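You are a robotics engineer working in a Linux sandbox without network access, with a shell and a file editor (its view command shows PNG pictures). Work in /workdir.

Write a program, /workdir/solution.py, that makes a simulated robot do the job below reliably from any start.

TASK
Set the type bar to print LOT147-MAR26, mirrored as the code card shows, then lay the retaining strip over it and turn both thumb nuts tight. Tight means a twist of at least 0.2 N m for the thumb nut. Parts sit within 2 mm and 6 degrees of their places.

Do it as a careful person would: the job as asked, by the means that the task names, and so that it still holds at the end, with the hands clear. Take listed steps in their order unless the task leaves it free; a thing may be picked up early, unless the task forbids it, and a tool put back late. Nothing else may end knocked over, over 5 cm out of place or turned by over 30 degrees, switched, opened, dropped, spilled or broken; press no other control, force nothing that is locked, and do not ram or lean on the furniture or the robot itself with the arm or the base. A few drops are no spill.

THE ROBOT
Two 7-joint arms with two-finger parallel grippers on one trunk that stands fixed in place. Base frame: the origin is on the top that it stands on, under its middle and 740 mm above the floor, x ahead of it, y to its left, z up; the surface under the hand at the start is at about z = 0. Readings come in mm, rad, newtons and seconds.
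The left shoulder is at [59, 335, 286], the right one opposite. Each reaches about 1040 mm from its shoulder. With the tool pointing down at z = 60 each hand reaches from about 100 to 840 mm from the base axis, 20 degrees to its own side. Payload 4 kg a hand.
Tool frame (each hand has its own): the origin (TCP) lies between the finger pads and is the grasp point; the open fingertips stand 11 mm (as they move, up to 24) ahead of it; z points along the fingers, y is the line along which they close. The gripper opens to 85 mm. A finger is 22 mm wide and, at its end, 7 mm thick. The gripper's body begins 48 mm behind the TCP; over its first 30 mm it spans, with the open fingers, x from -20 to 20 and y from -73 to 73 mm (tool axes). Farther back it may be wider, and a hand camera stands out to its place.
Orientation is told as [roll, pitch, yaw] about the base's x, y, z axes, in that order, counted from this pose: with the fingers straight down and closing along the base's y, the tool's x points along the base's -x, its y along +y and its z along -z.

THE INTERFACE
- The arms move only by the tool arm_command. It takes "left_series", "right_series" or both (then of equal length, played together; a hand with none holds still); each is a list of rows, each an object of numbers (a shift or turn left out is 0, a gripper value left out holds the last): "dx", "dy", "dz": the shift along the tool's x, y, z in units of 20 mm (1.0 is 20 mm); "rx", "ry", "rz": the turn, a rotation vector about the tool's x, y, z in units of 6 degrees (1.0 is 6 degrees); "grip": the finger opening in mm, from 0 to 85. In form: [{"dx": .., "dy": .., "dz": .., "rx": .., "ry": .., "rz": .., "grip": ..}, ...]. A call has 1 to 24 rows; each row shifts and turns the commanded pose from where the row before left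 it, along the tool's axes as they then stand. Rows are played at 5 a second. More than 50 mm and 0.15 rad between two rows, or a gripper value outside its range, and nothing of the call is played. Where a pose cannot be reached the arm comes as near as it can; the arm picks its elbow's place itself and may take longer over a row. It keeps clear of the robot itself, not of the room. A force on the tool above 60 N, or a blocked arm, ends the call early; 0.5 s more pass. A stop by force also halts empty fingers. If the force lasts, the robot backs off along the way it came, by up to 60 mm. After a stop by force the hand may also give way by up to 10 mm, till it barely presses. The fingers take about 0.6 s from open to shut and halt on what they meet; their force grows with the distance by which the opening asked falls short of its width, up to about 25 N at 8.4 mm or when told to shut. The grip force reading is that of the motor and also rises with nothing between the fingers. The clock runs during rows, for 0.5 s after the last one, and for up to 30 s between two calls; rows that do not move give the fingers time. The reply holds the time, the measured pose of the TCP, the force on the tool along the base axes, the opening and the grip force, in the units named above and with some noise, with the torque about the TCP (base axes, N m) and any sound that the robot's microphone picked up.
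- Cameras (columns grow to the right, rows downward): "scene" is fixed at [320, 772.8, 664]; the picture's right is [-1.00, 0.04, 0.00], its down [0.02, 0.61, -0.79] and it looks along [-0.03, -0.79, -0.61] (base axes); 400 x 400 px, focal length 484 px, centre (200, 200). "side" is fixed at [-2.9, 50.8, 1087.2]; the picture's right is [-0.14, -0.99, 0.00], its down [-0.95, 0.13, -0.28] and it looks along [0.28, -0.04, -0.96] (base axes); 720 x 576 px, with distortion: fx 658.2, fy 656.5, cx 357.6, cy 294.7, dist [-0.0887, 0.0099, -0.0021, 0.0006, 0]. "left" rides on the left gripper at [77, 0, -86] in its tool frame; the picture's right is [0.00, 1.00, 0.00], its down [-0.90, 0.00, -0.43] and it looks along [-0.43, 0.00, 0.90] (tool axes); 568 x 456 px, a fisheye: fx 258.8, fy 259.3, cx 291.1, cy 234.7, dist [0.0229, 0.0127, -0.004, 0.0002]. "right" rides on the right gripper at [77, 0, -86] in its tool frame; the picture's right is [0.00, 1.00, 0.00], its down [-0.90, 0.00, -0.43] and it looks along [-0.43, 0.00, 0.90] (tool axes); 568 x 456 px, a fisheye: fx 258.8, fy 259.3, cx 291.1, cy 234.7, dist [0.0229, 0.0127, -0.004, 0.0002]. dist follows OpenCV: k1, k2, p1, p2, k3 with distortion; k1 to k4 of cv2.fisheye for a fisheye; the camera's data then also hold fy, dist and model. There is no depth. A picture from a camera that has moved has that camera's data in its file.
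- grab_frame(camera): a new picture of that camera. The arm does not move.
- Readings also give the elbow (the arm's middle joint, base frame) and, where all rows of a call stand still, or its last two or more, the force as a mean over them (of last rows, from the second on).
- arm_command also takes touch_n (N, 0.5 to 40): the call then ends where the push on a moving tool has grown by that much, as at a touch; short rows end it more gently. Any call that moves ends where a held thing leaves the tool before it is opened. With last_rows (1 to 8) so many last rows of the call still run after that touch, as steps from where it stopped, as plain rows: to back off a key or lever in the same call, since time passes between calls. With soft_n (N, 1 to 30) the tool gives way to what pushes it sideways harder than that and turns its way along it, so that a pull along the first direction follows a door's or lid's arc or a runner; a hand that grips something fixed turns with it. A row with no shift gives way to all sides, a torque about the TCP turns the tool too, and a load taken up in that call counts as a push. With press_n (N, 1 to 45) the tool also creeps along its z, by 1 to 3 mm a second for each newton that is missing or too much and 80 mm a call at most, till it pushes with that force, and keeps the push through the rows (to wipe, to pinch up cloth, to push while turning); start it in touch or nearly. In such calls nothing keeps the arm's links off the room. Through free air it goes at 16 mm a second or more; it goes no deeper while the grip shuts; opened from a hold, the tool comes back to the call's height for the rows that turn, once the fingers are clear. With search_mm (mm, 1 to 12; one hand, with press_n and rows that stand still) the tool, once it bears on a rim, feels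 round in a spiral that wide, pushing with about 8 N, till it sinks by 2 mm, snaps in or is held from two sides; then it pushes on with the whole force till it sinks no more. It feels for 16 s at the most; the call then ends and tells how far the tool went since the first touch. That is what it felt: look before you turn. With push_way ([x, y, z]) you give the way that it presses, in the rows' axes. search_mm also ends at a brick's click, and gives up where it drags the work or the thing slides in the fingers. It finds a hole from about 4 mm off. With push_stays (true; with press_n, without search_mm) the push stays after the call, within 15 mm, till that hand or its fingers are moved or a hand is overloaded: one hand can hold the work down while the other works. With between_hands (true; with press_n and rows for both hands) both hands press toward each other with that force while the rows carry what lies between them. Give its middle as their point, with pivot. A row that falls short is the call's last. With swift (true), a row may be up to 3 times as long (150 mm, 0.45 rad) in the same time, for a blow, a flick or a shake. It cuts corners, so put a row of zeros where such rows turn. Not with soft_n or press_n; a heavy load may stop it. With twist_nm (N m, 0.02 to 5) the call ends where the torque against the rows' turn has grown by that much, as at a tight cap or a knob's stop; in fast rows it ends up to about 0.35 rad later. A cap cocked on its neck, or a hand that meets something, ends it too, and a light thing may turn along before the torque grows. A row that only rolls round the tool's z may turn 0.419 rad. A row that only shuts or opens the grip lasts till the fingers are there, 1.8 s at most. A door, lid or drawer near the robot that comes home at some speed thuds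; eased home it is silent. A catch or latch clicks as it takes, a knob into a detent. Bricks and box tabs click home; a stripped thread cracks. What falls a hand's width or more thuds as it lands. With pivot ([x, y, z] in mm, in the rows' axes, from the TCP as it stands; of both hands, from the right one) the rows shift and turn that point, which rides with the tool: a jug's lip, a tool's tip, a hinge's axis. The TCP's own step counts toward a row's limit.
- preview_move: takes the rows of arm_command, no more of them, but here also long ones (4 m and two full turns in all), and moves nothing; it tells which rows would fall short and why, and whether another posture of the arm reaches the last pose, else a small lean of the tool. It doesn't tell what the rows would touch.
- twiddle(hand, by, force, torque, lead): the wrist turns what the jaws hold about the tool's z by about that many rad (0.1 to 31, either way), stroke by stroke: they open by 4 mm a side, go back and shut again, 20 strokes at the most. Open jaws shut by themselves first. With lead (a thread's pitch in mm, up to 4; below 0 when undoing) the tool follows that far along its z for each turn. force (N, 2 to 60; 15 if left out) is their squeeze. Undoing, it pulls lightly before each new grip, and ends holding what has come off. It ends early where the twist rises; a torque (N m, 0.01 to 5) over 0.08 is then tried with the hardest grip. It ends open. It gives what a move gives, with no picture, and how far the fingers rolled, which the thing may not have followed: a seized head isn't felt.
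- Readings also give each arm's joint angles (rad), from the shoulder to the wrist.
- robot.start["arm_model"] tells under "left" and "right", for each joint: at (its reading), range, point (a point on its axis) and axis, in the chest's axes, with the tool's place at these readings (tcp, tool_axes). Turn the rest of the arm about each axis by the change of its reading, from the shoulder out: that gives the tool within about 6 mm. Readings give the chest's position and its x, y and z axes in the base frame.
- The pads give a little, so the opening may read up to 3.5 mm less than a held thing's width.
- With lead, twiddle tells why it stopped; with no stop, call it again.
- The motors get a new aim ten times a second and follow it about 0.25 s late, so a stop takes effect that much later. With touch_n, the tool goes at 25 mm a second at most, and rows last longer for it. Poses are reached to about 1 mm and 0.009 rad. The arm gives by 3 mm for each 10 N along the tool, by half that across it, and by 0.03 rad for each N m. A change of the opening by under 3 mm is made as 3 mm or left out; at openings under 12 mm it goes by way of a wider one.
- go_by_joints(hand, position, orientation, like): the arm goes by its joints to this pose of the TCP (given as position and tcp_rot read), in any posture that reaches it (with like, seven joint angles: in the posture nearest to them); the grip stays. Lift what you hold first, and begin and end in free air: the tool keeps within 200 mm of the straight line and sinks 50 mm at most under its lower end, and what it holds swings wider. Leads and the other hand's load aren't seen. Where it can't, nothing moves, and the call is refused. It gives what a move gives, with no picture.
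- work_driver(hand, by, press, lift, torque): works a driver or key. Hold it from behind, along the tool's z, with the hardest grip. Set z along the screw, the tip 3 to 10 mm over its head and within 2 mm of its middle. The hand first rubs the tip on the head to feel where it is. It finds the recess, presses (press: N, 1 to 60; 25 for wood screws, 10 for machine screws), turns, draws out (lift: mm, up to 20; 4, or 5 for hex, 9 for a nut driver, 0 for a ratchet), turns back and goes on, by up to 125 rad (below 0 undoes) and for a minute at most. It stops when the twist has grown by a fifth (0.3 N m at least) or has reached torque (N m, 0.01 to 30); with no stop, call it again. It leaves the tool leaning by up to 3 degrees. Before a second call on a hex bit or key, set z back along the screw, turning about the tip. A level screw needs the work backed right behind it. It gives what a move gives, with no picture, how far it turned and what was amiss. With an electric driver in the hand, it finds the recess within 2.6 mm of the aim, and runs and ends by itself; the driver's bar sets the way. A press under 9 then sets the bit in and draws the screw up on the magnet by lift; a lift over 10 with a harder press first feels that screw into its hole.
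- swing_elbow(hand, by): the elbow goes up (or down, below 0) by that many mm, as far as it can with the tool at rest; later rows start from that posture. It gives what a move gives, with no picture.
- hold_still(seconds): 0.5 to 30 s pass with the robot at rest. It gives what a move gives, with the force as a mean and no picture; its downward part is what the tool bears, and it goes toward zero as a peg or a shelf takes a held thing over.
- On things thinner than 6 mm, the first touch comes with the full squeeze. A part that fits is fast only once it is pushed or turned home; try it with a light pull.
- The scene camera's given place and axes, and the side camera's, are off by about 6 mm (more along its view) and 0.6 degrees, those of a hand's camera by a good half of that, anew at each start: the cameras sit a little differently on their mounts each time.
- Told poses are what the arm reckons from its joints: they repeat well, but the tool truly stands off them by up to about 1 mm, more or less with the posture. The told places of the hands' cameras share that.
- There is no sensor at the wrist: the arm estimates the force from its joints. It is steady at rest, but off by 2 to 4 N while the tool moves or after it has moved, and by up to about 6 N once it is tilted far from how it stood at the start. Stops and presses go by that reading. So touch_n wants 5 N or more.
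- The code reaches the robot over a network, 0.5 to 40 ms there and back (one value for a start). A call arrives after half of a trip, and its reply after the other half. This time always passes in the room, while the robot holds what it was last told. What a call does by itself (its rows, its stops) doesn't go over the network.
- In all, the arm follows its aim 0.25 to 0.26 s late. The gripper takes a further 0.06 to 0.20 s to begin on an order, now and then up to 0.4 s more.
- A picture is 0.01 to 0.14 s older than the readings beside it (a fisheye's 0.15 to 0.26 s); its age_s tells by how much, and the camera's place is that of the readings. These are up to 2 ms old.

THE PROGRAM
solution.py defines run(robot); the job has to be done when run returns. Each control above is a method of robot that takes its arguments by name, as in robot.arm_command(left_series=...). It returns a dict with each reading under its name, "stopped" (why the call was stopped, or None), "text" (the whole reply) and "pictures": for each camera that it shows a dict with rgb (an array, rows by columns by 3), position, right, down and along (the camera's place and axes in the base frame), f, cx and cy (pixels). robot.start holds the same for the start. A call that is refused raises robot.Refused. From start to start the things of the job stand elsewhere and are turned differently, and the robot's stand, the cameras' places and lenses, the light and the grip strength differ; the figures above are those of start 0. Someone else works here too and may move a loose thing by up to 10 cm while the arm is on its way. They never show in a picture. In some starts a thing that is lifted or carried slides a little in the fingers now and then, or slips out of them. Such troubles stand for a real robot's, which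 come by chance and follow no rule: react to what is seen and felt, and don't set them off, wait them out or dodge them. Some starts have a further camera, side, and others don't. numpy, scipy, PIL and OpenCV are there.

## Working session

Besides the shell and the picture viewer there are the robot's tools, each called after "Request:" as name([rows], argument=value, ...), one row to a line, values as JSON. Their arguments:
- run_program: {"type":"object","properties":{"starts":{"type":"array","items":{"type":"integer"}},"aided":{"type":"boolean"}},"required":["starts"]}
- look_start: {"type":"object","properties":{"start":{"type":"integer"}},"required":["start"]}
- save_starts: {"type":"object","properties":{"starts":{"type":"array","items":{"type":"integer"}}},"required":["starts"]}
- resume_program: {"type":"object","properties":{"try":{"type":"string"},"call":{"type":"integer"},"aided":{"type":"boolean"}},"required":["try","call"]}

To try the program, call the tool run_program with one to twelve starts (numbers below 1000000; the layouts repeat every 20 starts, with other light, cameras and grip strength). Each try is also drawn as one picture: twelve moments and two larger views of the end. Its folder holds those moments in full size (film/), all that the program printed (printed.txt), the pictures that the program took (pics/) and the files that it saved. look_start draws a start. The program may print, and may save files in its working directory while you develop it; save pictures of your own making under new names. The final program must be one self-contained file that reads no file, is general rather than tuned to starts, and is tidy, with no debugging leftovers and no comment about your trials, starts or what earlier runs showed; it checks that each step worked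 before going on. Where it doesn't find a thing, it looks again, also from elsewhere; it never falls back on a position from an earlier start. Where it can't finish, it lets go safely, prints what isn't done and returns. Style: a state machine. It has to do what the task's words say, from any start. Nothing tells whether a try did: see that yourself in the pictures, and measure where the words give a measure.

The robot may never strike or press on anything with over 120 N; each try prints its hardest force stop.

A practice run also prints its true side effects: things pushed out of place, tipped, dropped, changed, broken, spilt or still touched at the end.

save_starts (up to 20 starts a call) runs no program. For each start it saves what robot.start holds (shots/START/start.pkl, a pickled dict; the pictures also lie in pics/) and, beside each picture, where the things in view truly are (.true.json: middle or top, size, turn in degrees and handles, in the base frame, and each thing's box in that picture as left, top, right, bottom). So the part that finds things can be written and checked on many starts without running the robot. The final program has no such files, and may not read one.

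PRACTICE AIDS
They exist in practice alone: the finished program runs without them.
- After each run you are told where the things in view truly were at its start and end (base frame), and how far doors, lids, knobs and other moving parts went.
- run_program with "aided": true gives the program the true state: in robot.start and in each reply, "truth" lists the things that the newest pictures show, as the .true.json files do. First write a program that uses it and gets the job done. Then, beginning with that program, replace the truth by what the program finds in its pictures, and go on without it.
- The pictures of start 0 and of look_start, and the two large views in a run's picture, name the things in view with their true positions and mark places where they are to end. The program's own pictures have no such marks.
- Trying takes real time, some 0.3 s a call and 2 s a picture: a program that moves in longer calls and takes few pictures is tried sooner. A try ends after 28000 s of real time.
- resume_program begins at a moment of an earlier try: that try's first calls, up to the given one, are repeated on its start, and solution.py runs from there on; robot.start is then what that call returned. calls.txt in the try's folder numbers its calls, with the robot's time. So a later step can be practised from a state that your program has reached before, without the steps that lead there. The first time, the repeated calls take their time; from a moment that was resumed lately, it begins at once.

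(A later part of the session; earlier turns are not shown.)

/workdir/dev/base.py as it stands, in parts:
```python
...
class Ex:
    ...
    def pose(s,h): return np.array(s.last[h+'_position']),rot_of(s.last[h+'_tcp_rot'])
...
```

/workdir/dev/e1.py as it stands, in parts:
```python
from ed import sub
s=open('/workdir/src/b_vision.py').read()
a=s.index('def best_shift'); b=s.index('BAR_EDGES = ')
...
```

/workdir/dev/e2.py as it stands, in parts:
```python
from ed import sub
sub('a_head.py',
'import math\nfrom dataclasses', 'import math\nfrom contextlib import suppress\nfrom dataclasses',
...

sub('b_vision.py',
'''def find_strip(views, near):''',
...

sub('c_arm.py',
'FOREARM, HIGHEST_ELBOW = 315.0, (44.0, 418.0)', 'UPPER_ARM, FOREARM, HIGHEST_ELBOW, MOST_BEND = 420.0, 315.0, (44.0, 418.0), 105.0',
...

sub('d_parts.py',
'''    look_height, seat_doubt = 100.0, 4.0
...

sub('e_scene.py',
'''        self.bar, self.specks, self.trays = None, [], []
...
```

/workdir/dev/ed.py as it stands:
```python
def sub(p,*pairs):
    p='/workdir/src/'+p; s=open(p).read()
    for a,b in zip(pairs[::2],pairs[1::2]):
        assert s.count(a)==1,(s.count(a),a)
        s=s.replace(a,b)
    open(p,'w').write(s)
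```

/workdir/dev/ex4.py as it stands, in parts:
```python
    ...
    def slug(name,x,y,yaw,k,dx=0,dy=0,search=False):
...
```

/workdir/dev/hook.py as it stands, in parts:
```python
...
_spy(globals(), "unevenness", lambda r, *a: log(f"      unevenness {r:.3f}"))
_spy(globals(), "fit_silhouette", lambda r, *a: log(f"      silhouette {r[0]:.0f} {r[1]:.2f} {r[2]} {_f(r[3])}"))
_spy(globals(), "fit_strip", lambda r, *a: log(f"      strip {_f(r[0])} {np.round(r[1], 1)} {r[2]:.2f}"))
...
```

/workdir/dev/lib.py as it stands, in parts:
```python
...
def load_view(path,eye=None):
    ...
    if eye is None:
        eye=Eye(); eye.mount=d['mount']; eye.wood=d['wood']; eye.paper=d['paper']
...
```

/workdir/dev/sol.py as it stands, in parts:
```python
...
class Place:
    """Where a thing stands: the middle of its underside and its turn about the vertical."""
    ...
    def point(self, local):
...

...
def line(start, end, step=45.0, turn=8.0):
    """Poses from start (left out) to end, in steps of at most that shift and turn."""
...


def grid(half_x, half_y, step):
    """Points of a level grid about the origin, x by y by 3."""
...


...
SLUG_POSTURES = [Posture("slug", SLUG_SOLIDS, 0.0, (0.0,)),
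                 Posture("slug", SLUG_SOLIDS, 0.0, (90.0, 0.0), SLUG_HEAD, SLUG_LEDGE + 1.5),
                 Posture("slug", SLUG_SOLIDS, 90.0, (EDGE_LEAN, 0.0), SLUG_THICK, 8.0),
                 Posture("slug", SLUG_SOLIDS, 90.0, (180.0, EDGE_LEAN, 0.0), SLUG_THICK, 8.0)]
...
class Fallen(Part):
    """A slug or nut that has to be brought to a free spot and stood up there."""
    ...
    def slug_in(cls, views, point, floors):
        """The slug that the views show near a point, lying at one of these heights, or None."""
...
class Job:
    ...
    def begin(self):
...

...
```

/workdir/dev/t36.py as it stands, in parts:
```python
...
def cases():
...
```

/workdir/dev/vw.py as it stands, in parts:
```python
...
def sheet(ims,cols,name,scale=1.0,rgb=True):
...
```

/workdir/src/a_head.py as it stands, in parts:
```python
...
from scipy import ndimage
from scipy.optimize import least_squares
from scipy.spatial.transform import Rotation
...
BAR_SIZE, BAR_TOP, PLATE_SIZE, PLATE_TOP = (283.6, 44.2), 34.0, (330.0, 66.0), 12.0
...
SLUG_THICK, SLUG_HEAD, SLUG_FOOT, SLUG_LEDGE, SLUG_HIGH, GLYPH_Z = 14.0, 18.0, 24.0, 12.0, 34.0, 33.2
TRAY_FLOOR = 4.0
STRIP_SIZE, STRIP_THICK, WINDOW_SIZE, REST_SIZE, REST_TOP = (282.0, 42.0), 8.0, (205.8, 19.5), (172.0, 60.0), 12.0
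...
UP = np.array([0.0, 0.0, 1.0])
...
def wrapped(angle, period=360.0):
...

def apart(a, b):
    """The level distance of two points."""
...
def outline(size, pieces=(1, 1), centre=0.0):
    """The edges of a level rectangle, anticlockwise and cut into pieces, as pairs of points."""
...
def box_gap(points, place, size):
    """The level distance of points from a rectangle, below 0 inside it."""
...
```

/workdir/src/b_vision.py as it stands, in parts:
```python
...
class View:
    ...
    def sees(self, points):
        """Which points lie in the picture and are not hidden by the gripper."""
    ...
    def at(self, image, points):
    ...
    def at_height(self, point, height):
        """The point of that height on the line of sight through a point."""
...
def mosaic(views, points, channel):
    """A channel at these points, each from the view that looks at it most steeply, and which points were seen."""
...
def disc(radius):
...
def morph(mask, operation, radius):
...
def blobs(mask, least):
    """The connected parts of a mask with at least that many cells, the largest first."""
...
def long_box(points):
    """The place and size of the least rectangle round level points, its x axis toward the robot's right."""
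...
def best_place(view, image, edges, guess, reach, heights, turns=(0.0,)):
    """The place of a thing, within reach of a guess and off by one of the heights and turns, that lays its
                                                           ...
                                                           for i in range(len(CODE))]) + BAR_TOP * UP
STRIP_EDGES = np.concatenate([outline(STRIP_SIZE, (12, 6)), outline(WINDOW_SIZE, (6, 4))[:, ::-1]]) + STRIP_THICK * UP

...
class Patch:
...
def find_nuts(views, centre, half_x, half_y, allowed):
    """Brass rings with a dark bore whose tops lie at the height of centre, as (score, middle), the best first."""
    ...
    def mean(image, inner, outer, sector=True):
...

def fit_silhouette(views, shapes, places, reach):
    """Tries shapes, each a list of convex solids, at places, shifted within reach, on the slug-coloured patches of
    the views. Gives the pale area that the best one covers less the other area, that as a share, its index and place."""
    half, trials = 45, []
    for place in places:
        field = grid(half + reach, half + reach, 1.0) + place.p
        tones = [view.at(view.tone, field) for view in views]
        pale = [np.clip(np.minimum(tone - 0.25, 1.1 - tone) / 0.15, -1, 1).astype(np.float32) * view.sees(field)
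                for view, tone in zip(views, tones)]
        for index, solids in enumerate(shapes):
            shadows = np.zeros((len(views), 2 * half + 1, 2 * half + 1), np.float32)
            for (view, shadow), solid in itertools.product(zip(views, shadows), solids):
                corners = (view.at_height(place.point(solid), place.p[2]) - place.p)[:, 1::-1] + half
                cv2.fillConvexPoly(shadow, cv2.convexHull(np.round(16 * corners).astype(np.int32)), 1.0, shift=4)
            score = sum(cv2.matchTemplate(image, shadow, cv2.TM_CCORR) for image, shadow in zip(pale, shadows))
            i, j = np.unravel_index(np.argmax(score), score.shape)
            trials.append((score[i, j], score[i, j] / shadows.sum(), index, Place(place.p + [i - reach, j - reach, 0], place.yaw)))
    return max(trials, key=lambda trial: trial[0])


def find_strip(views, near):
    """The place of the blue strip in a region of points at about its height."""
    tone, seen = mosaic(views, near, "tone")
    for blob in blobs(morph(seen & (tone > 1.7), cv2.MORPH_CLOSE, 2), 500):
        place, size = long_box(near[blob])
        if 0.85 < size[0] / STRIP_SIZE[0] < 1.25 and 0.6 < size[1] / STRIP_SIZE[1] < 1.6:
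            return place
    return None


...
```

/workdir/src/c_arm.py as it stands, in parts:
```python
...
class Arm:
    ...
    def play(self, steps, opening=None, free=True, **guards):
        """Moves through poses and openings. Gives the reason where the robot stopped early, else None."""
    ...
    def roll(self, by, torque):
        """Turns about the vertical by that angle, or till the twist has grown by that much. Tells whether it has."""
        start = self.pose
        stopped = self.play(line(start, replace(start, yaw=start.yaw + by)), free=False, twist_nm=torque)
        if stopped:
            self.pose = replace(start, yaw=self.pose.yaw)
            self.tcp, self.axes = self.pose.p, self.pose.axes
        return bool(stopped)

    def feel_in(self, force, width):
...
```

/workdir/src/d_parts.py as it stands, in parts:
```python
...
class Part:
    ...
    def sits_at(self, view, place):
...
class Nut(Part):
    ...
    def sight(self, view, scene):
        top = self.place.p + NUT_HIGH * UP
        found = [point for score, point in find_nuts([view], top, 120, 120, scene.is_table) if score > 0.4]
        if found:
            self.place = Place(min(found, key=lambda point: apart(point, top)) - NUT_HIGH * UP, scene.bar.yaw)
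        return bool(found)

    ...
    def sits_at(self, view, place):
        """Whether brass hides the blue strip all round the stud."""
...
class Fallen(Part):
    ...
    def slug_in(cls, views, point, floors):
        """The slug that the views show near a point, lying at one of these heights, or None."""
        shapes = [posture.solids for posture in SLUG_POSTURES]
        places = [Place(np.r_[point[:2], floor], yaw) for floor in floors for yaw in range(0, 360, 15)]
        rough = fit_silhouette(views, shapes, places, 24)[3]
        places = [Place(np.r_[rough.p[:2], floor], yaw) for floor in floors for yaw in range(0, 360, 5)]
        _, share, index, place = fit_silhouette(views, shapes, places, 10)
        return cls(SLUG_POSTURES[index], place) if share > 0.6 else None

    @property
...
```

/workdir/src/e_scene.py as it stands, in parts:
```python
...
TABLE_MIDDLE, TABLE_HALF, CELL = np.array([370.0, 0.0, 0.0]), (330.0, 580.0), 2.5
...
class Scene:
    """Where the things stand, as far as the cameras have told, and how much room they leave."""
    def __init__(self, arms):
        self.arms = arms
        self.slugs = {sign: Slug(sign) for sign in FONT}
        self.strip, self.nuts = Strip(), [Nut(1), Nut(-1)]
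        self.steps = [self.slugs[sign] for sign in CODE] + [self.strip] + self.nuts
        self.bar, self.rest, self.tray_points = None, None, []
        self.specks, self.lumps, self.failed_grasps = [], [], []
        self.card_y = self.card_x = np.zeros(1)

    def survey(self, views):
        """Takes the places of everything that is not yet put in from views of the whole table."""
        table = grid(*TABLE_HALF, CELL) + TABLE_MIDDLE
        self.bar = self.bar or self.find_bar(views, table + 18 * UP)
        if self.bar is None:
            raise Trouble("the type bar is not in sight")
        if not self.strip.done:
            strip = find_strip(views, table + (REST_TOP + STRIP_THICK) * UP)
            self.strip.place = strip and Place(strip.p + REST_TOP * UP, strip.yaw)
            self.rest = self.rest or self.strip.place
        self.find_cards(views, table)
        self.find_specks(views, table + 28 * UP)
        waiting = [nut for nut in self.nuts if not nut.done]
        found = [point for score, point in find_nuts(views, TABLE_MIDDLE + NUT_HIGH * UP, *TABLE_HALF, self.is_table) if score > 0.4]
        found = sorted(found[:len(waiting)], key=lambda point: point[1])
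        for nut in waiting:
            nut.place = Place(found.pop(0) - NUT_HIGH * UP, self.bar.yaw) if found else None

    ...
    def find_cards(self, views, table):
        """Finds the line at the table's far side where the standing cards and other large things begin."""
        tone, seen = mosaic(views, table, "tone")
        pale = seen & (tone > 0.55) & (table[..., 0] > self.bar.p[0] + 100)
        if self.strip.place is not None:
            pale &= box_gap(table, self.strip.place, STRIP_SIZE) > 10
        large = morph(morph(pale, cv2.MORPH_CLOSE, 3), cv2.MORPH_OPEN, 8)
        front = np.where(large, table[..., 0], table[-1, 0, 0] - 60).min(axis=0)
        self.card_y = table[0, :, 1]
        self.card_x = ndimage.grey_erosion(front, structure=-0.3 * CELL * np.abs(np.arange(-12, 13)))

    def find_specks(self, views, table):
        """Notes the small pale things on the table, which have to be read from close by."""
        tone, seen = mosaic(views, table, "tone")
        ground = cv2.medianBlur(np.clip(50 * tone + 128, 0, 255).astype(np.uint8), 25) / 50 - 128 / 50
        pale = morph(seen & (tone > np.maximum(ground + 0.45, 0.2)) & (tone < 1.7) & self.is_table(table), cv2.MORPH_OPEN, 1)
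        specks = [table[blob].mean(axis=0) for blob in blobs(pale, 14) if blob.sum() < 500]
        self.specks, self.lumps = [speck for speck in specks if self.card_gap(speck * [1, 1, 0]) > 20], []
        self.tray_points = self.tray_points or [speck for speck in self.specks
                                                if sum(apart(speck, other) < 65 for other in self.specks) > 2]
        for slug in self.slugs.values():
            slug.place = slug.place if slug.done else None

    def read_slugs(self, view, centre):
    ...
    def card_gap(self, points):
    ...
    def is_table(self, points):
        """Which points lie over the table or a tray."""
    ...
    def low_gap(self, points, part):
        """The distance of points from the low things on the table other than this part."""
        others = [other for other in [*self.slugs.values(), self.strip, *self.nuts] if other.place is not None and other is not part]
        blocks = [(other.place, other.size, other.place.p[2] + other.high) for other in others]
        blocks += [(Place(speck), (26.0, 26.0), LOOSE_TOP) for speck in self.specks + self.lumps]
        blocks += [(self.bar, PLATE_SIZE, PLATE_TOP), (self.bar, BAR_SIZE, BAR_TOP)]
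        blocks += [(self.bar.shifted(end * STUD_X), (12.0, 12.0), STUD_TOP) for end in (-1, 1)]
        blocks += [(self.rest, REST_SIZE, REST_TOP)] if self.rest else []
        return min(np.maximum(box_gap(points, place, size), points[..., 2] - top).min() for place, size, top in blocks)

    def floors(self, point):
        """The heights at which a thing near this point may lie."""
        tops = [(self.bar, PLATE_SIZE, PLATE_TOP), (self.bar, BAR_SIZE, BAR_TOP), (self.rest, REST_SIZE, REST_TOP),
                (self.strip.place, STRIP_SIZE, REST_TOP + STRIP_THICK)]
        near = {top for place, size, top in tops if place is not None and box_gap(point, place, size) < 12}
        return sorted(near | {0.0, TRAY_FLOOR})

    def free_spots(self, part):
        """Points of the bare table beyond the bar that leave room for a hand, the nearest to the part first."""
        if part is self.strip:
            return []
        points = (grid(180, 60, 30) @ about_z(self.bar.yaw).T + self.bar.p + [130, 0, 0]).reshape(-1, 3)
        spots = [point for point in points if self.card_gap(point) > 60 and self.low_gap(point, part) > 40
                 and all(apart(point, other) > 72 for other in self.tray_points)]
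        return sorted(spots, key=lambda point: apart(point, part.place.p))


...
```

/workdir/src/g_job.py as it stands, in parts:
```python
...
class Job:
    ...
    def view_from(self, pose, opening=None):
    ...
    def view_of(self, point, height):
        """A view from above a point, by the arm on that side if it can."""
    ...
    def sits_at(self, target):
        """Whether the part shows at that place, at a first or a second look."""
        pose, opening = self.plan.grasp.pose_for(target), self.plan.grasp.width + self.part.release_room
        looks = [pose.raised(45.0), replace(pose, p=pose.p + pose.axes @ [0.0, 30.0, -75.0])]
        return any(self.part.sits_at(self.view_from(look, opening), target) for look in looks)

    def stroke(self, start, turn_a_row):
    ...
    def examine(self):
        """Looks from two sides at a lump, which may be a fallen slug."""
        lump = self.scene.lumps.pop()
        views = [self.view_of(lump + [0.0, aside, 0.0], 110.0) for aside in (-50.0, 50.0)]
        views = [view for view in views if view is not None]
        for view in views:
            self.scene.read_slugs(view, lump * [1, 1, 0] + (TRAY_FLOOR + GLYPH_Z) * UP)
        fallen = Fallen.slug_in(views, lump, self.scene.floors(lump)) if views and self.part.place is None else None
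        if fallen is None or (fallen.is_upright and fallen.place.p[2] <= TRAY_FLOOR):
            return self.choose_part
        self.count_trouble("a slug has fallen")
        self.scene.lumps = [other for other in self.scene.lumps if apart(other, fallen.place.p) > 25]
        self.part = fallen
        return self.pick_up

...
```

View /workdir/v/a.png

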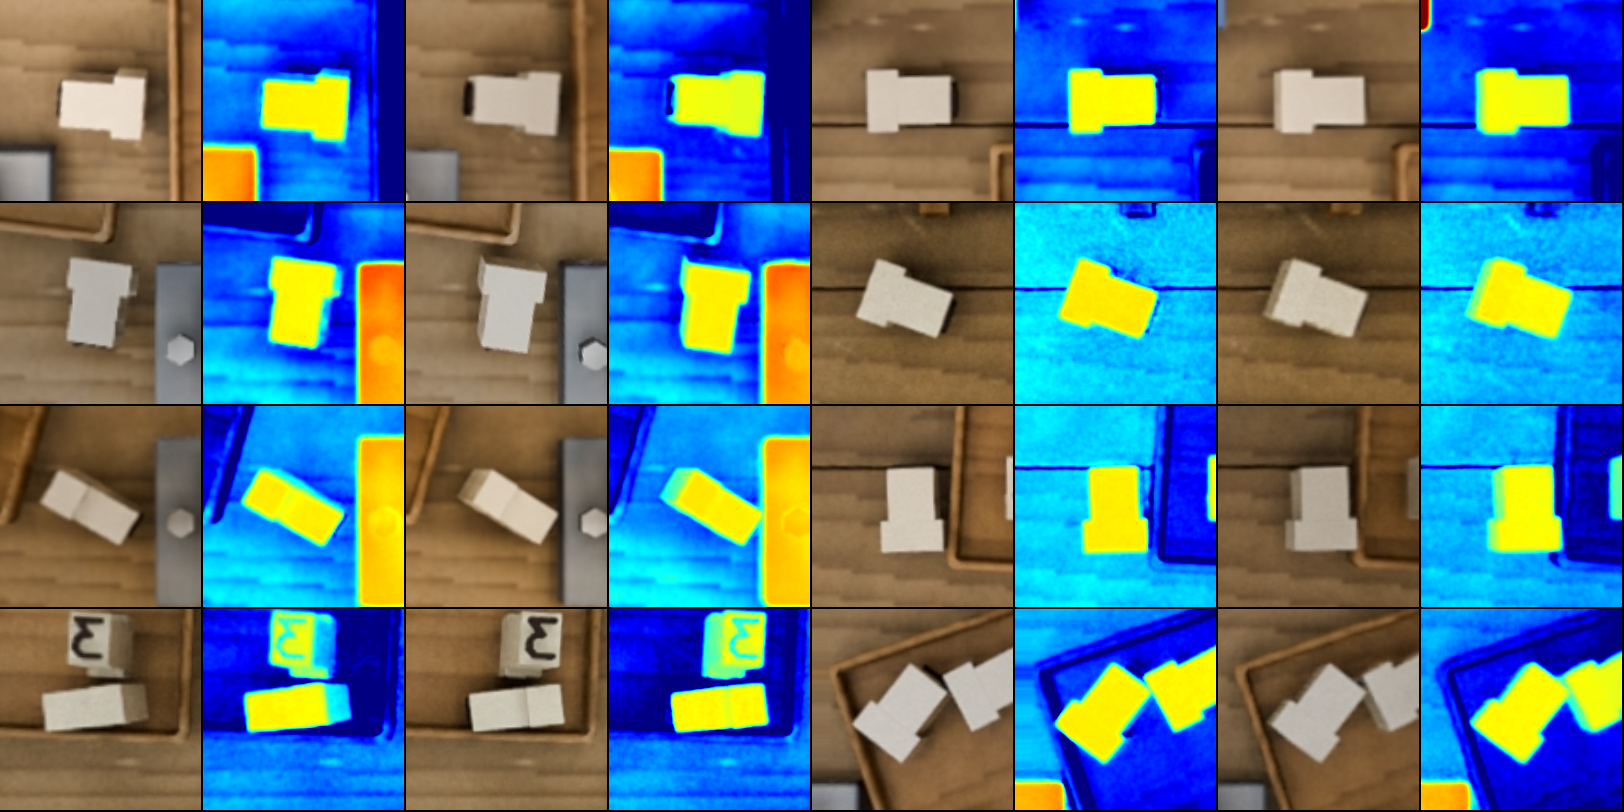

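```bash
cd /workdir/dev; cat > e3.py <<'E'
from ed import sub
sub('b_vision.py',
'''def fit_silhouette(views, shapes, places, reach):''',
'''def slug_colour(view, points):
    """From -1 to 1: how much the view looks like a slug at these points of a level 1 mm grid."""
    tone = view.at(view.tone, points).astype(np.float32)
    ground = cv2.morphologyEx(cv2.GaussianBlur(tone, (0, 0), 2.0), cv2.MORPH_OPEN, np.ones((41, 41), np.uint8))
    return np.clip(np.minimum(tone - np.minimum(0.75 * ground + 0.33, 0.5), 1.1 - tone) / 0.08, -1, 1) * view.sees(points)


def fit_silhouette(views, shapes, places, reach):''',
'''    half, trials = 45, []
    for place in places:
        field = grid(half + reach, half + reach, 1.0) + place.p
        tones = [view.at(view.tone, field) for view in views]
        pale = [np.clip(np.minimum(tone - 0.25, 1.1 - tone) / 0.15, -1, 1).astype(np.float32) * view.sees(field)
                for view, tone in zip(views, tones)]
''','''    half, trials = 45, []
    for place in places:
        pale = [slug_colour(view, grid(half + reach, half + reach, 1.0) + place.p) for view in views]
''')
E
python e3.py; cat > t37.py <<'E'
from t36 import *
import time
ims=[]
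for run,i,V,t in cases():
    c=np.array(t['centre'],float); t0=time.process_time()
    shapes=[p.solids for p in SLUG_POSTURES]
    f=Fallen.slug_in(V,c+[8,-7,0],[0,4])
    res=[]
    for fl in (0,4):
      for k in range(4):
        r=fit_silhouette(V,shapes[k:k+1],[Place(np.r_[f.place.p[:2],fl],y) for y in range(0,360,5)],6); res.append(f"{r[0]:.0f}/{r[1]:.2f}")
    print(run,i,t['centre'],t['yaw'],t['tilt'],'->',[round(x) for x in f.posture.leans],np.round(f.place.p,1),f.place.yaw,' '.join(res))
    for v in V:
        g=grid(50,50,1)+c*[1,1,0]
        ims.append(cv2.resize(np.uint8(127*slug_colour(v,g)+127)[::-1,::-1],None,fx=2,fy=2))
sheet(ims,8,'a.png')
E
python t37.py
```

```text
020_start60 46 [268.0, -185.0, 7.0] -94.0 90 -> [90, 0] [ 267. -187.    0.] 85 1205/0.82 1522/0.77 1248/0.75 1049/0.69 1101/0.72 1426/0.72 1166/0.70 899/0.58
020_start60 58 [346.0, -181.0, 7.0] 91.0 90 -> [90, 0] [ 346. -182.    0.] 270 1201/0.96 1652/0.88 1194/0.82 1064/0.82 1156/0.92 1570/0.83 1127/0.76 951/0.72
020_start60 85 [232.0, 187.0, 7.0] 171.0 90 -> [90, 0] [232. 187.   0.] 170 1137/0.70 1504/0.74 1328/0.72 1133/0.67 987/0.60 1419/0.69 1188/0.64 916/0.53
020_start61 47 [380.0, -170.0, 7.0] 70.0 90 -> [90, 0] [ 381. -169.    0.] 250 1277/0.97 1674/0.88 1296/0.83 1132/0.79 1173/0.89 1575/0.83 1204/0.77 985/0.69
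020_start61 73 [271.0, 87.0, 11.0] 149.0 99 -> [98, 0] [271.  88.   0.] 240 1029/0.77 913/0.48 1310/0.86 1028/0.75 980/0.74 917/0.48 1293/0.83 908/0.65
020_start62 28 [369.0, -210.0, 7.0] 2.0 90 -> [90, 0] [ 368. -211.    0.] 0 1047/0.74 1672/0.84 1501/0.86 1042/0.67 901/0.63 1538/0.78 1336/0.76 849/0.54
020_start62 100 [310.0, 167.0, 15.0] 6.0 99 -> [90, 0] [322. 162.   4.] 0 950/0.69 1378/0.71 1362/0.80 1095/0.73 933/0.67 1453/0.74 1414/0.82 1077/0.71
020_start63 28 [278.0, -236.0, 11.0] 142.0 90 -> [90, 0] [ 278. -235.    4.] 320 1275/0.94 1639/0.85 1504/0.91 1300/0.90 1195/0.87 1697/0.88 1456/0.87 1209/0.83
```

View /workdir/v/a.png

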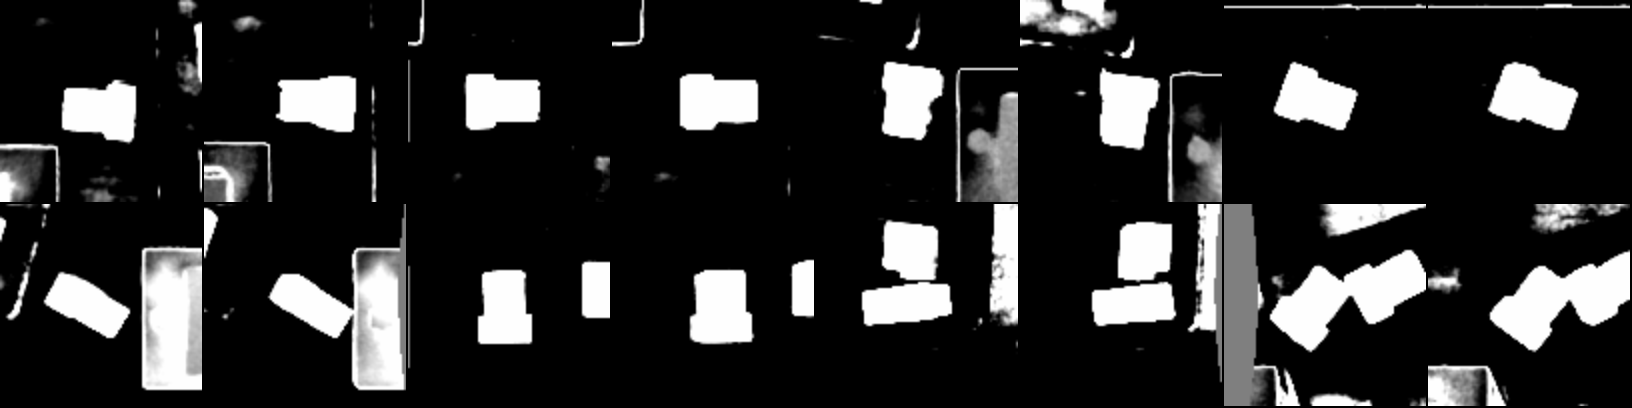

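```bash
cd /workdir/dev; cat > e3.py <<'E'
s=open('/workdir/src/b_vision.py').read()
a=s.index('def slug_colour'); b=s.index('def find_strip')
s=s[:a]+'''def slug_colour(view, points):
    """From -1 to 1: how much the view looks like a slug at these points."""
    tone = view.at(view.tone, points)
    return np.float32(np.clip(np.minimum(tone - 0.3, 1.1 - tone) / 0.1, -1, 1) * view.sees(points))


def silhouette(view, solids, place, half):
    """How much of each cell of a level 1 mm grid round a place is hidden by convex solids that stand there."""
    fine = np.zeros((8 * half + 4, 8 * half + 4), np.uint8)
    for solid in solids:
        corners = 4 * ((view.at_height(place.point(solid), place.p[2]) - place.p)[:, 1::-1] + half) + 1.5
        cv2.fillConvexPoly(fine, cv2.convexHull(np.round(corners).astype(np.int32)), 255)
    return cv2.resize(fine, None, fx=0.25, fy=0.25, interpolation=cv2.INTER_AREA) / np.float32(255)


def fit_silhouette(views, shapes, places, reach):
    """Tries shapes, each a list of convex solids, at places, shifted within reach, on the slug-coloured patches of
    the views. Gives the score of the best one, 1 where it covers a patch exactly, with its index and place."""
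    half, trials = 45, []
    for place in places:
        pale = [slug_colour(view, grid(half + reach, half + reach, 1.0) + place.p) for view in views]
        for index, solids in enumerate(shapes):
            shadows = [silhouette(view, solids, place, half) for view in views]
            score = sum(cv2.matchTemplate(image, shadow, cv2.TM_CCORR)
                        - cv2.matchTemplate(np.maximum(image, 0), cv2.dilate(shadow, disc(3)) - shadow, cv2.TM_CCORR)
                        for image, shadow in zip(pale, shadows)) / np.sum(shadows)
            i, j = np.unravel_index(np.argmax(score), score.shape)
            trials.append((score[i, j], index, Place(place.p + [i - reach, j - reach, 0], place.yaw)))
    return max(trials, key=lambda trial: trial[0])


'''+s[b:]
open('/workdir/src/b_vision.py','w').write(s)
from ed import sub
sub('d_parts.py','places, 24)[3]','places, 24)[2]','_, share, index, place = fit_silhouette','share, index, place = fit_silhouette','if share > 0.6 else None','if share > 0.45 else None')
E
python e3.py; sed -i 's|{r\[0\]:.0f}/{r\[1\]:.2f}|{r[0]:.2f}|' t37.py; sed -i 's|silhouette {r\[0\]:.0f} {r\[1\]:.2f} {r\[2\]} {_f(r\[3\])}|silhouette {r[0]:.2f} {r[1]} {_f(r[2])}|' hook.py; time python t37.py
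```

```text
020_start60 46 [268.0, -185.0, 7.0] -94.0 90 -> [90, 0] [ 267. -187.    0.] 85 0.59 0.68 0.58 0.45 0.53 0.63 0.54 0.37
020_start60 58 [346.0, -181.0, 7.0] 91.0 90 -> [90, 0] [ 346. -181.    0.] 270 0.68 0.79 0.60 0.56 0.65 0.76 0.57 0.47
020_start60 85 [232.0, 187.0, 7.0] 171.0 90 -> [90, 0] [232. 187.   0.] 170 0.49 0.65 0.62 0.48 0.41 0.62 0.53 0.34
020_start61 47 [380.0, -170.0, 7.0] 70.0 90 -> [90, 0] [ 381. -169.    0.] 250 0.70 0.86 0.69 0.58 0.68 0.83 0.62 0.51
020_start61 73 [271.0, 87.0, 11.0] 149.0 99 -> [98, 0] [271.  88.   0.] 240 0.61 0.39 0.74 0.59 0.57 0.40 0.74 0.51
020_start62 28 [369.0, -210.0, 7.0] 2.0 90 -> [90, 0] [ 368. -211.    0.] 0 0.55 0.84 0.75 0.49 0.44 0.80 0.68 0.36
020_start62 100 [310.0, 167.0, 15.0] 6.0 99 -> [180, 98, 0] [311. 166.   0.] 95 0.78 0.29 0.64 0.80 0.77 0.31 0.67 0.76
020_start63 28 [278.0, -236.0, 11.0] 142.0 90 -> [90, 0] [ 278. -235.    4.] 320 0.68 0.67 0.68 0.65 0.59 0.74 0.68 0.56
real	2m48.846s
user	2m46.707s
sys	0m0.241s
```

```bash
cd /workdir/dev; cat > e3.py <<'E'
s=open('/workdir/src/b_vision.py').read()
a=s.index('def fit_silhouette'); b=s.index('def find_strip')
s=s[:a]+'''def fit_silhouette(views, shapes, middle, turns, reach):
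    """Tries shapes, each a list of convex solids, at these turns and within reach of a point, on the slug-coloured
    patches of the views. Gives the score of the best one, 1 where it covers a patch exactly, its index and its place."""
    half, trials = 40, []
    pale = [slug_colour(view, grid(half + reach, half + reach, 1.0) + middle) for view in views]
    for (index, solids), turn in itertools.product(enumerate(shapes), turns):
        shadows = [silhouette(view, solids, Place(middle, turn), half) for view in views]
        score = sum(cv2.matchTemplate(image, shadow, cv2.TM_CCORR)
                    - cv2.matchTemplate(np.maximum(image, 0), cv2.dilate(shadow, disc(3)) - shadow, cv2.TM_CCORR)
                    for image, shadow in zip(pale, shadows))
        i, j = np.unravel_index(np.argmax(score), score.shape)
        trials.append((score[i, j], score[i, j] / np.sum(shadows), index, Place(middle + [i - reach, j - reach, 0], turn)))
    return max(trials, key=lambda trial: trial[0])[1:]


'''+s[b:]
s=s.replace('''Gives the score of the best one, 1 where it covers a patch exactly, its index and its place."""''','''Gives the best one's match, 1 where it covers a patch exactly, its index and its place."""''')
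open('/workdir/src/b_vision.py','w').write(s)
from ed import sub
sub('d_parts.py','''        places = [Place(np.r_[point[:2], floor], yaw) for floor in floors for yaw in range(0, 360, 15)]
        rough = fit_silhouette(views, shapes, places, 24)[2]
        places = [Place(np.r_[rough.p[:2], floor], yaw) for floor in floors for yaw in range(0, 360, 5)]
        share, index, place = fit_silhouette(views, shapes, places, 10)
        return cls(SLUG_POSTURES[index], place) if share > 0.45 else None
''','''        rough = [fit_silhouette(views, shapes, np.r_[point[:2], floor], range(0, 360, 15), 24) for floor in floors]
        match, index, place = fit_silhouette(views, shapes, max(rough, key=lambda fit: fit[0])[2].p, range(0, 360, 5), 8)
        return cls(SLUG_POSTURES[index], place) if match > 0.45 else None
''',
'''        found = [point for score, point in find_nuts([view], top, 120, 120, scene.is_table) if score > 0.4]
''','''        found = find_nuts([view], top, 120, 120, scene.is_table)
        found = [point for score, point in found if score > max(0.45, 0.65 * found[0][0])]
''')
sub('g_job.py','''        """Looks from two sides at a lump, which may be a fallen slug."""
        lump = self.scene.lumps.pop()
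        views = [self.view_of(lump + [0.0, aside, 0.0], 110.0) for aside in (-50.0, 50.0)]
''','''        """Looks from three sides at a lump, which may be a fallen slug."""
        lump = self.scene.lumps.pop()
        views = [self.view_of(lump + aside, 110.0) for aside in ([25.0, -55.0, 0.0], [-60.0, 0.0, 0.0], [25.0, 55.0, 0.0])]
''',
'''        return any(self.part.sits_at(self.view_from(look, opening), target) for look in looks)
''','''        for look in looks:
            with suppress(Trouble):
                if self.part.sits_at(self.view_from(look, opening), target):
                    return True
        return False
''')
sub('c_arm.py','''        start = self.pose
        stopped = self.play(line(start, replace(start, yaw=start.yaw + by)), free=False, twist_nm=torque)
        if stopped:
            self.pose = replace(start, yaw=self.pose.yaw)
            self.tcp, self.axes = self.pose.p, self.pose.axes
        return bool(stopped)
''','''        return bool(self.play(line(self.pose, replace(self.pose, yaw=self.pose.yaw + by)), free=False, twist_nm=torque))
''')
E
python e3.py; cat > t37.py <<'E'
from t36 import *
import time
for run,i,V,t in cases():
    c=np.array(t['centre'],float); t0=time.process_time()
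    shapes=[p.solids for p in SLUG_POSTURES]
    f=Fallen.slug_in(V,c+[8,-7,0],[0,4]); dt=time.process_time()-t0
    res=[]
    for k in range(4):
        r=fit_silhouette(V,shapes[k:k+1],f.place.p,range(0,360,5),6); res.append(f"{r[0]:.2f}")
    print(run,i,t['centre'],t['yaw'],t['tilt'],'->',[round(x) for x in f.posture.leans],np.round(f.place.p,1),f.place.yaw,' '.join(res),round(dt,1))
V=[load_view(f'/workdir/runs/020_start60/view_{k:03d}.pkl') for k in (56,57)]
print(fit_silhouette(V,shapes,np.array([545,-541,0.]),range(0,360,15),24))
E
python t37.py; cd ..; for s in 62 63; do grep -v "in hand exp\|sits \|calibrate\|search\|unevenness\|strip \[" runs/020_start$s/log.txt | cut -c1-200 | head -42; done
```

```text
020_start60 46 [268.0, -185.0, 7.0] -94.0 90 -> [90, 0] [ 267. -187.    0.] 85 0.59 0.68 0.58 0.45 3.3
020_start60 58 [346.0, -181.0, 7.0] 91.0 90 -> [90, 0] [ 346. -181.    0.] 270 0.68 0.79 0.60 0.55 2.7
020_start60 85 [232.0, 187.0, 7.0] 171.0 90 -> [90, 0] [232. 187.   0.] 170 0.49 0.65 0.60 0.48 2.5
020_start61 47 [380.0, -170.0, 7.0] 70.0 90 -> [90, 0] [ 381. -169.    0.] 250 0.69 0.86 0.69 0.57 3.3
020_start61 73 [271.0, 87.0, 11.0] 149.0 99 -> [98, 0] [271.  87.   4.] 240 0.57 0.39 0.74 0.51 3.4
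020_start62 28 [369.0, -210.0, 7.0] 2.0 90 -> [90, 0] [ 368. -211.    0.] 0 0.55 0.84 0.75 0.49 3.0
020_start62 100 [310.0, 167.0, 15.0] 6.0 99 -> [180, 98, 0] [311. 166.   0.] 100 0.78 0.29 0.64 0.80 2.7
020_start63 28 [278.0, -236.0, 11.0] 142.0 90 -> [90, 0] [ 278. -236.    4.] 320 0.60 0.74 0.68 0.55 3.0
(np.float32(0.16297004), 1, Place(p=array([ 569., -554.,    0.]), yaw=345))
grab keys ['stopped', 'text', 'taken', 'truth', 'pictures']
35 v16 t102 c2 r find_part:slug L [431.4, -302.4, 4.0]@268.2 true [([432.0, -302.0, 21.0], -91.0, 0)]
39 v18 t108 c0 r pick_up:slug L [431.5, -299.4, 43.9]@268.2 final True w 18.0
   DROP at [329.1, -202.3, 99.0]@269.3
46 v19 t115 c0 r recover:slug L 
49 v19 t117 c0 r check_seat:slug L [431.4, -302.4, 4.0]@268.2 true [([369.0, -210.0, 7.0], 2.0, 90)]
      silhouette 1612 0.82 1 [367.7, -211.0, 0.0]@0.0
      silhouette 1618 0.82 1 [367.7, -211.0, 0.0]@0.0
69 v28 t159 c9 r examine:slug L (90.0, 0.0) [367.7, -211.0, 0.0]@0.0 [366.7, -222.0, 110.0]@270.0 q [0.176, 0.374, -0.204, 2.178, 0.133, 0.602, 1.096] true [('letter l slug', [369.0, -210.0, 7.0], 2.0
73 v30 t174 c0 r pick_up:fallen slug [367.7, -211.0, 25.4]@270.0 final False w 34.1
      call 79 arm_command r [365.8, -80.0, 25.9] F [-1.1, -1.3, 1.7] w 34.1 stopped in row 7 (right hand): TOUCH  
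77 v30 t182 c0 r set_down:fallen slug (90.0, 0.0) [365.1, -80.6, 0.0]@-90.0 [365.1, -80.6, 55.9]@180.0 q [0.841, 0.592, 0.225, 2.023, -0.248, 0.55, -0.443] true []
81 v30 t191 c0 r turn_over:fallen slug (0.0,) [365.1, -80.6, 0.0]@-90.0 [365.1, -103.5, 72.3]@270.0t56 q [-0.394, 0.918, -0.393, 2.313, 1.698, -0.661, 0.014] true []
      call 87 arm_command r [365.8, -63.5, 40.6] F [-0.8, 0.1, 1.0] w 18.0 stopped in row 7 (right hand): TOUCH  ('q', [1.478, 1.131, 0.967, 1.55, 2.717, -1.25, -2.049], [104.1, 50.8, 460.0])
85 v30 t200 c0 r set_down:fallen slug (0.0,) [365.1, -80.6, 0.0]@-90.0 [365.1, -63.3, 70.6]@270.0t-34 q [1.491, 1.082, 0.998, 1.548, 2.747, -1.295, -2.039] true []
      call 95 go_by_joints r [390.7, -520.8, 328.9] F [-0.2, -2.6, -1.3] w 85.1   
106 v37 t258 c2 r find_part:slug L [365.3, -82.1, 0.0]@90.3 true [([366.0, -81.0, 17.0], 90.0, 0)]
110 v39 t264 c0 r pick_up:slug L [365.3, -85.1, 39.9]@270.3 final True w 18.0
   !! Trouble('the slug L has shifted in the fingers')
115 v40 t271 c0 r carry:slug L 
118 v41 t273 c0 r recover:slug L 
      call 122 arm_command r [364.4, -76.5, 41.6] F [-2.3, -1.2, 0.8] w 18.0 stopped in row 7 (right hand): TOUCH  
120 v41 t280 c0 r set_down:slug L 
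124 v41 t284 c2 r find_part:slug L [364.4, -80.8, 0.0]@270.5 true [([365.0, -80.0, 17.0], -90.0, 0)]
128 v43 t290 c0 r pick_up:slug L [364.3, -77.8, 39.9]@90.5 final True w 18.0
133 v44 t293 c0 r carry:slug L 
      call 137 arm_command r [265.0, -141.0, 62.0] F [0.0, -1.1, 1.4] w 18.0 stopped in row 10 (right hand): TOUCH  
135 v45 t299 c0 r put_in:slug L 
139 v45 t300 c0 r check_seat:slug L [264.8, -144.0, 22.0]@-90.0 true [([265.0, -144.0, 39.0], -90.0, 0)]
141 v46 t305 c1 r find_part:slug O [373.8, -298.0, 4.0]@-98.1 true [([374.0, -298.0, 21.0], -98.0, 0)]
145 v48 t311 c0 r pick_up:slug O [374.2, -295.0, 43.9]@81.9 final True w 18.0
   DROP at [298.4, -176.4, 100.5]@87.6
152 v49 t317 c0 r recover:slug O 
155 v49 t319 c0 r check_seat:slug O [373.8, -298.0, 4.0]@-98.1 true [([326.0, -221.0, 17.0], -95.0, 0)]
175 v58 t364 c1 r find_part:slug O [325.9, -222.0, -0.0]@-93.9 true [([326.0, -221.0, 17.0], -95.0, 0)]
179 v60 t369 c0 r pick_up:slug O [326.1, -219.0, 39.9]@266.1 final True w 18.0
184 v61 t372 c0 r carry:slug O 
      call 188 arm_command r [265.0, -124.4, 74.4] F [1.2, -1.5, -0.2] w 18.0 stopped in row 5 (right hand): TOUCH  
      call 189 arm_command r [265.2, -125.2, 63.8] F [-0.8, 1.3, 1.1] w 18.0 stopped in row 2 (right hand): it sank and bears again, or is held from two sides; the commanded pose is now the measured o
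186 v62 t386 c0 r put_in:slug O 
191 v62 t387 c0 r check_seat:slug O [265.1, -126.7, 22.0]@-90.0 true [([265.0, -127.0, 39.0], -89.0, 0)]
193 v63 t398 c2 l find_part:slug T [332.5, 203.7, 4.0]@88.4 true [([332.0, 203.0, 21.0], 89.0, 0)]
grab keys ['stopped', 'text', 'taken', 'truth', 'pictures']
35 v16 t112 c2 l find_part:slug L [286.6, -281.5, 4.0]@291.5 true [([287.0, -282.0, 21.0], -69.0, 0)]
41 v18 t118 c0 l pick_up:slug L [285.5, -278.7, 43.9]@111.5 final True w 17.9
   DROP at [222.6, -156.1, 104.0]@92.4
48 v19 t125 c0 l recover:slug L 
51 v19 t128 c0 l check_seat:slug L [286.6, -281.5, 4.0]@291.5 true [([278.0, -236.0, 11.0], 142.0, 90)]
      silhouette 1496 0.79 1 [288.2, -271.1, 0.0]@300.0
      silhouette 1539 0.81 1 [288.2, -270.1, 0.0]@300.0
72 v28 t172 c9 r examine:slug L (90.0, 0.0) [288.2, -270.1, 0.0]@300.0 [285.2, -268.1, 110.0]@270.0 q [0.492, 0.208, 0.271, 2.457, -0.12, 0.485, 1.452] true [('letter r slug', [288.0, -271.0, 11.0], -
      call 78 arm_command r [291.0, -274.0, 35.3] F [-0.2, -1.3, 3.0] w 37.1 stopped in row 4 (right hand): TOUCH  
   !! Trouble('the fingers touched something beside the fallen slug')
76 v30 t186 c0 r pick_up:fallen slug 
78 v30 t188 c0 r recover:fallen slug 
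      silhouette 1488 0.79 1 [288.3, -270.4, 0.0]@300.0
      silhouette 1522 0.81 1 [287.3, -269.4, 0.0]@295.0
96 v37 t228 c8 r examine:slug L (90.0, 0.0) [287.3, -269.4, 0.0]@295.0 [286.3, -271.4, 110.0]@270.0 q [0.412, 0.206, 0.19, 2.454, -0.082, 0.487, 1.422] true [('letter r slug', [288.0, -271.0, 11.0], -
      call 102 arm_command r [291.9, -267.9, 41.8] F [0.7, -1.0, 3.7] w 47.4 stopped in row 3 (right hand): TOUCH  
   !! Trouble('the fingers touched something beside the fallen slug')
100 v39 t240 c0 r pick_up:fallen slug 
102 v39 t243 c0 r recover:fallen slug 
      silhouette 1484 0.79 1 [288.3, -271.7, 0.0]@300.0
      silhouette 1531 0.80 1 [287.3, -269.7, 0.0]@300.0
120 v46 t283 c8 r examine:slug L (90.0, 0.0) [287.3, -269.7, 0.0]@300.0 [286.3, -269.7, 110.0]@270.0 q [0.604, 0.211, 0.41, 2.456, -0.178, 0.499, 1.524] true [('letter r slug', [288.0, -271.0, 11.0], 
      call 126 arm_command r [292.1, -267.3, 41.7] F [0.7, -0.9, 2.2] w 47.7 stopped in row 3 (right hand): TOUCH  
   !! Trouble('the fingers touched something beside the fallen slug')
124 v48 t296 c0 r pick_up:fallen slug 
126 v48 t299 c0 r recover:fallen slug 
      silhouette 1551 0.82 1 [287.9, -271.3, 0.0]@300.0
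      silhouette 1583 0.83 1 [287.9, -270.3, 0.0]@300.0
144 v55 t339 c8 r examine:slug L (90.0, 0.0) [287.9, -270.3, 0.0]@300.0 [284.9, -267.3, 110.0]@270.0 q [0.686, 0.215, 0.49, 2.461, -0.206, 0.501, 1.545] true [('letter r slug', [288.0, -271.0, 11.0], 
      call 150 arm_command r [290.8, -274.4, 35.2] F [1.8, -0.2, 2.1] w 37.1 stopped in row 4 (right hand): TOUCH  
   !! Trouble('the fingers touched something beside the fallen slug')
148 v57 t351 c0 r pick_up:fallen slug 
150 v57 t354 c0 r recover:fallen slug 
      silhouette 1496 0.79 1 [288.0, -271.5, 0.0]@300.0
      silhouette 1518 0.80 1 [288.0, -270.5, 0.0]@300.0
168 v64 t394 c8 r examine:slug L (90.0, 0.0) [288.0, -270.5, 0.0]@300.0 [286.0, -271.5, 110.0]@270.0 q [0.529, 0.206, 0.332, 2.463, -0.148, 0.487, 1.497] true [('letter r slug', [288.0, -271.0, 11.0],
   !! Trouble('no hand can take the fallen slug')
172 v66 t394 c0 r pick_up:fallen slug 
172 v66 t404 c0 r recover:fallen slug 
      silhouette 1481 0.79 1 [287.6, -270.9, 0.0]@300.0
      silhouette 1520 0.80 1 [287.6, -269.9, 0.0]@300.0
```

```bash
cd /workdir/dev; cat > e3.py <<'E'
from ed import sub
sub('a_head.py','TRAY_FLOOR = 4.0','TRAY_SIZE, TRAY_RIM, TRAY_FLOOR, TRAY_TOP = (190.0, 125.0), 6.0, 4.0, 10.0')
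sub('b_vision.py','''STRIP_EDGES = np''','''TRAY_EDGES = outline(TRAY_SIZE, (12, 8)) + TRAY_TOP * UP
STRIP_EDGES = np''')
sub('e_scene.py','''        self.bar, self.rest, self.tray_points = None, None, []
''','''        self.bar, self.rest, self.trays = None, None, []
''',
'''        self.find_specks(views, table + 28 * UP)
''','''        self.find_specks(views, table + 28 * UP)
        self.find_trays(views)
''',
'''        """Finds the line at the table's far side where the standing cards and other large things begin."""''',
'''        """Finds the line at the table's far side where the standing cards begin. Other things may stand beside them."""''',
'''        front = np.where(large, table[..., 0], table[-1, 0, 0] - 60).min(axis=0)
''','''        front = np.where(large, table[..., 0], table[-1, 0, 0] - 60).min(axis=0)
        for beside in (slice(None, np.argmax(large.any(axis=0)) + 30), slice(-np.argmax(large.any(axis=0)[::-1]) - 30, None)):
            front[beside] = front[beside].min()
''',
'''        pale = morph(seen & (tone > np.maximum(ground + 0.45, 0.2)) & (tone < 1.7) & self.is_table(table), cv2.MORPH_OPEN, 1)
        specks = [table[blob].mean(axis=0) for blob in blobs(pale, 14) if blob.sum() < 500]
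        self.specks, self.lumps = [speck for speck in specks if self.card_gap(speck * [1, 1, 0]) > 20], []
        self.tray_points = self.tray_points or [speck for speck in self.specks
                                                if sum(apart(speck, other) < 65 for other in self.specks) > 2]
        for slug in self.slugs.values():
            slug.place = slug.place if slug.done else None
''','''        pale = (tone > np.maximum(ground + 0.45, 0.2)) & (tone < 1.7) & self.is_table(table) & morph(seen, cv2.MORPH_ERODE, 8)
        specks = [table[blob].mean(axis=0) for blob in blobs(morph(pale, cv2.MORPH_OPEN, 1), 14) if blob.sum() < 500]
        self.specks, self.lumps = [speck for speck in specks if self.card_gap(speck * [1, 1, 0]) > 20], []
        for slug in self.slugs.values():
            slug.place = slug.place if slug.done else None

    def find_trays(self, views):
        """Fits a tray round each group of specks, and forgets the specks that are far from trays and bar."""
        if not self.trays and len(self.specks) > 1:
            specks, labels = np.array(self.specks), fclusterdata(self.specks, 68, "distance")
            self.trays = [long_box(specks[labels == label])[0] for label in set(labels) if np.sum(labels == label) > 3]
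        for index, tray in enumerate(self.trays):
            view = min(views, key=lambda view: apart(view.place, tray.p))
            self.trays[index] = best_place(view, -np.minimum(view.tone, 0.1), TRAY_EDGES, tray, 20, (0.0,), np.arange(-9.0, 9.1, 1.5))
        if self.trays:
            self.specks = [speck for speck in self.specks if self.tray_gap(speck) < 120 or box_gap(speck, self.bar, PLATE_SIZE) < 220]

    def tray_gap(self, point):
        return min((box_gap(point, tray, TRAY_SIZE) for tray in self.trays), default=math.inf)
''',
'''        return min(np.maximum(box_gap(points, place, size), points[..., 2] - top).min() for place, size, top in blocks)
''','''        rims = [(np.abs(box_gap(points, tray, TRAY_SIZE) + TRAY_RIM / 2) - TRAY_RIM / 2 - 1, TRAY_TOP) for tray in self.trays]
        gaps = rims + [(box_gap(points, place, size), top) for place, size, top in blocks]
        return min(np.maximum(gap, points[..., 2] - top).min() for gap, top in gaps)
''',
'''        return sorted(near | {0.0, TRAY_FLOOR})
''','''        return sorted(near | {floor for floor, side in ((0.0, 1), (TRAY_FLOOR, -1)) if side * self.tray_gap(point) > -12})
''',
'''        spots = [point for point in points if self.card_gap(point) > 60 and self.low_gap(point, part) > 40
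                 and all(apart(point, other) > 72 for other in self.tray_points)]
''','''        spots = [point for point in points if self.card_gap(point) > 60 and self.low_gap(point, part) > 38 and self.tray_gap(point) > 0]
''')
sub('a_head.py','from scipy.optimize','from scipy.cluster.hierarchy import fclusterdata\nfrom scipy.optimize')
E
python e3.py; cat > t38.py <<'E'
from lib import *
ims=[]
for run in sorted(os.listdir('/workdir/runs')):
    if run[:3] not in ('012','015','020'): continue
    try: V=[load_view(f'/workdir/runs/{run}/view_{i:03d}.pkl') for i in range(2,6)]
    except Exception as e: print(run,e); continue
    if not all(v.tag.startswith('survey') for v in V): print(run,[v.tag for v in V]); continue
    table = grid(*TABLE_HALF, CELL) + TABLE_MIDDLE
    col,seen=mosaic(V,table+10*UP,'colour'); im=np.uint8(np.clip(np.exp(col)-6,0,255))*seen[...,None]
    sc=Scene([types.SimpleNamespace(shoulder=np.array([59,s*335,286.])) for s in (1,-1)]); sc.survey(V)
    im=np.ascontiguousarray(im)
    px=lambda s:(int(round((s[1]-table[0,0,1])/CELL)),int(round((s[0]-table[0,0,0])/CELL)))
    for j,x in enumerate(sc.card_x): im[min(im.shape[0]-1,int((x-table[0,0,0])/CELL)),j]=(255,0,0)
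    for s in sc.specks: cv2.circle(im,px(s),5,(0,255,0),1)
    T={t['name']:t for v in V for t in v.truth if 'tray' in t['name']}
    err=[]
    for tr in sc.trays:
        cv2.polylines(im,[np.int32([px(c) for c in tr.point(outline(TRAY_SIZE)[:,0])])],True,(0,255,255),1)
        if T:
            t=min(T.values(),key=lambda t:apart(t['centre'],tr.p)); err.append((np.round(tr.p[:2]-t['centre'][:2]).tolist(),round(wrapped(tr.yaw-t['yaw'],90),1)))
    print(run,len(sc.specks),len(sc.trays),err)
    ims.append(im[::-1,::-1])
sheet(ims[:24],4,'a.png',0.8)
E
time python t38.py
```

```text
012_start20 ['', '', '', '']
012_start21 ['', '', '', '']
012_start22 ['', '', '', '']
012_start23 ['', '', '', '']
012_start24 ['', '', '', '']
012_start25 ['', '', '', '']
012_start26 ['', '', '', '']
012_start27 ['', '', '', '']
012_start28 ['', '', '', '']
012_start29 ['', '', '', '']
015_start41 15 2 []
015_start44 15 2 [([6.0, -560.0], np.float64(21.4)), ([5.0, -3.0], np.float64(-0.3))]
015_start45 15 2 []
015_start46 15 2 [([3.0, 3.0], np.float64(-0.8)), ([-129.0, -548.0], np.float64(6.0))]
015_start47 15 2 [([-73.0, -601.0], np.float64(-7.6)), ([8.0, -1.0], np.float64(0.4))]
015_start49 15 2 [([5.0, -4.0], np.float64(-0.1)), ([-49.0, -587.0], np.float64(24.0))]
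015_start50 15 2 [([5.0, 4.0], np.float64(-0.0)), ([-12.0, -581.0], np.float64(17.4))]
015_start51 15 2 [([79.0, -616.0], np.float64(-3.4)), ([5.0, -1.0], np.float64(0.0))]
015_start52 15 2 [([6.0, -1.0], np.float64(-0.4)), ([1.0, -532.0], np.float64(-16.7))]
015_start53 15 2 [([42.0, -606.0], np.float64(39.9)), ([2.0, -3.0], np.float64(-0.6))]
015_start54 15 2 [([8.0, -3.0], np.float64(-0.5)), ([-116.0, -538.0], np.float64(-3.1))]
015_start55 15 2 [([3.0, -7.0], np.float64(0.5)), ([-85.0, -580.0], np.float64(-2.8))]
020_start60 15 2 [([-1.0, 5.0], np.float64(-0.5)), ([-55.0, -584.0], np.float64(7.5))]
020_start61 15 2 []
020_start62 15 2 [([0.0, -4.0], np.float64(-0.4)), ([43.0, -548.0], np.float64(-1.9))]
020_start63 15 2 [([3.0, -4.0], np.float64(-0.9)), ([-92.0, -533.0], np.float64(-4.7))]
real	2m2.975s
user	2m1.047s
sys	0m3.051s
```

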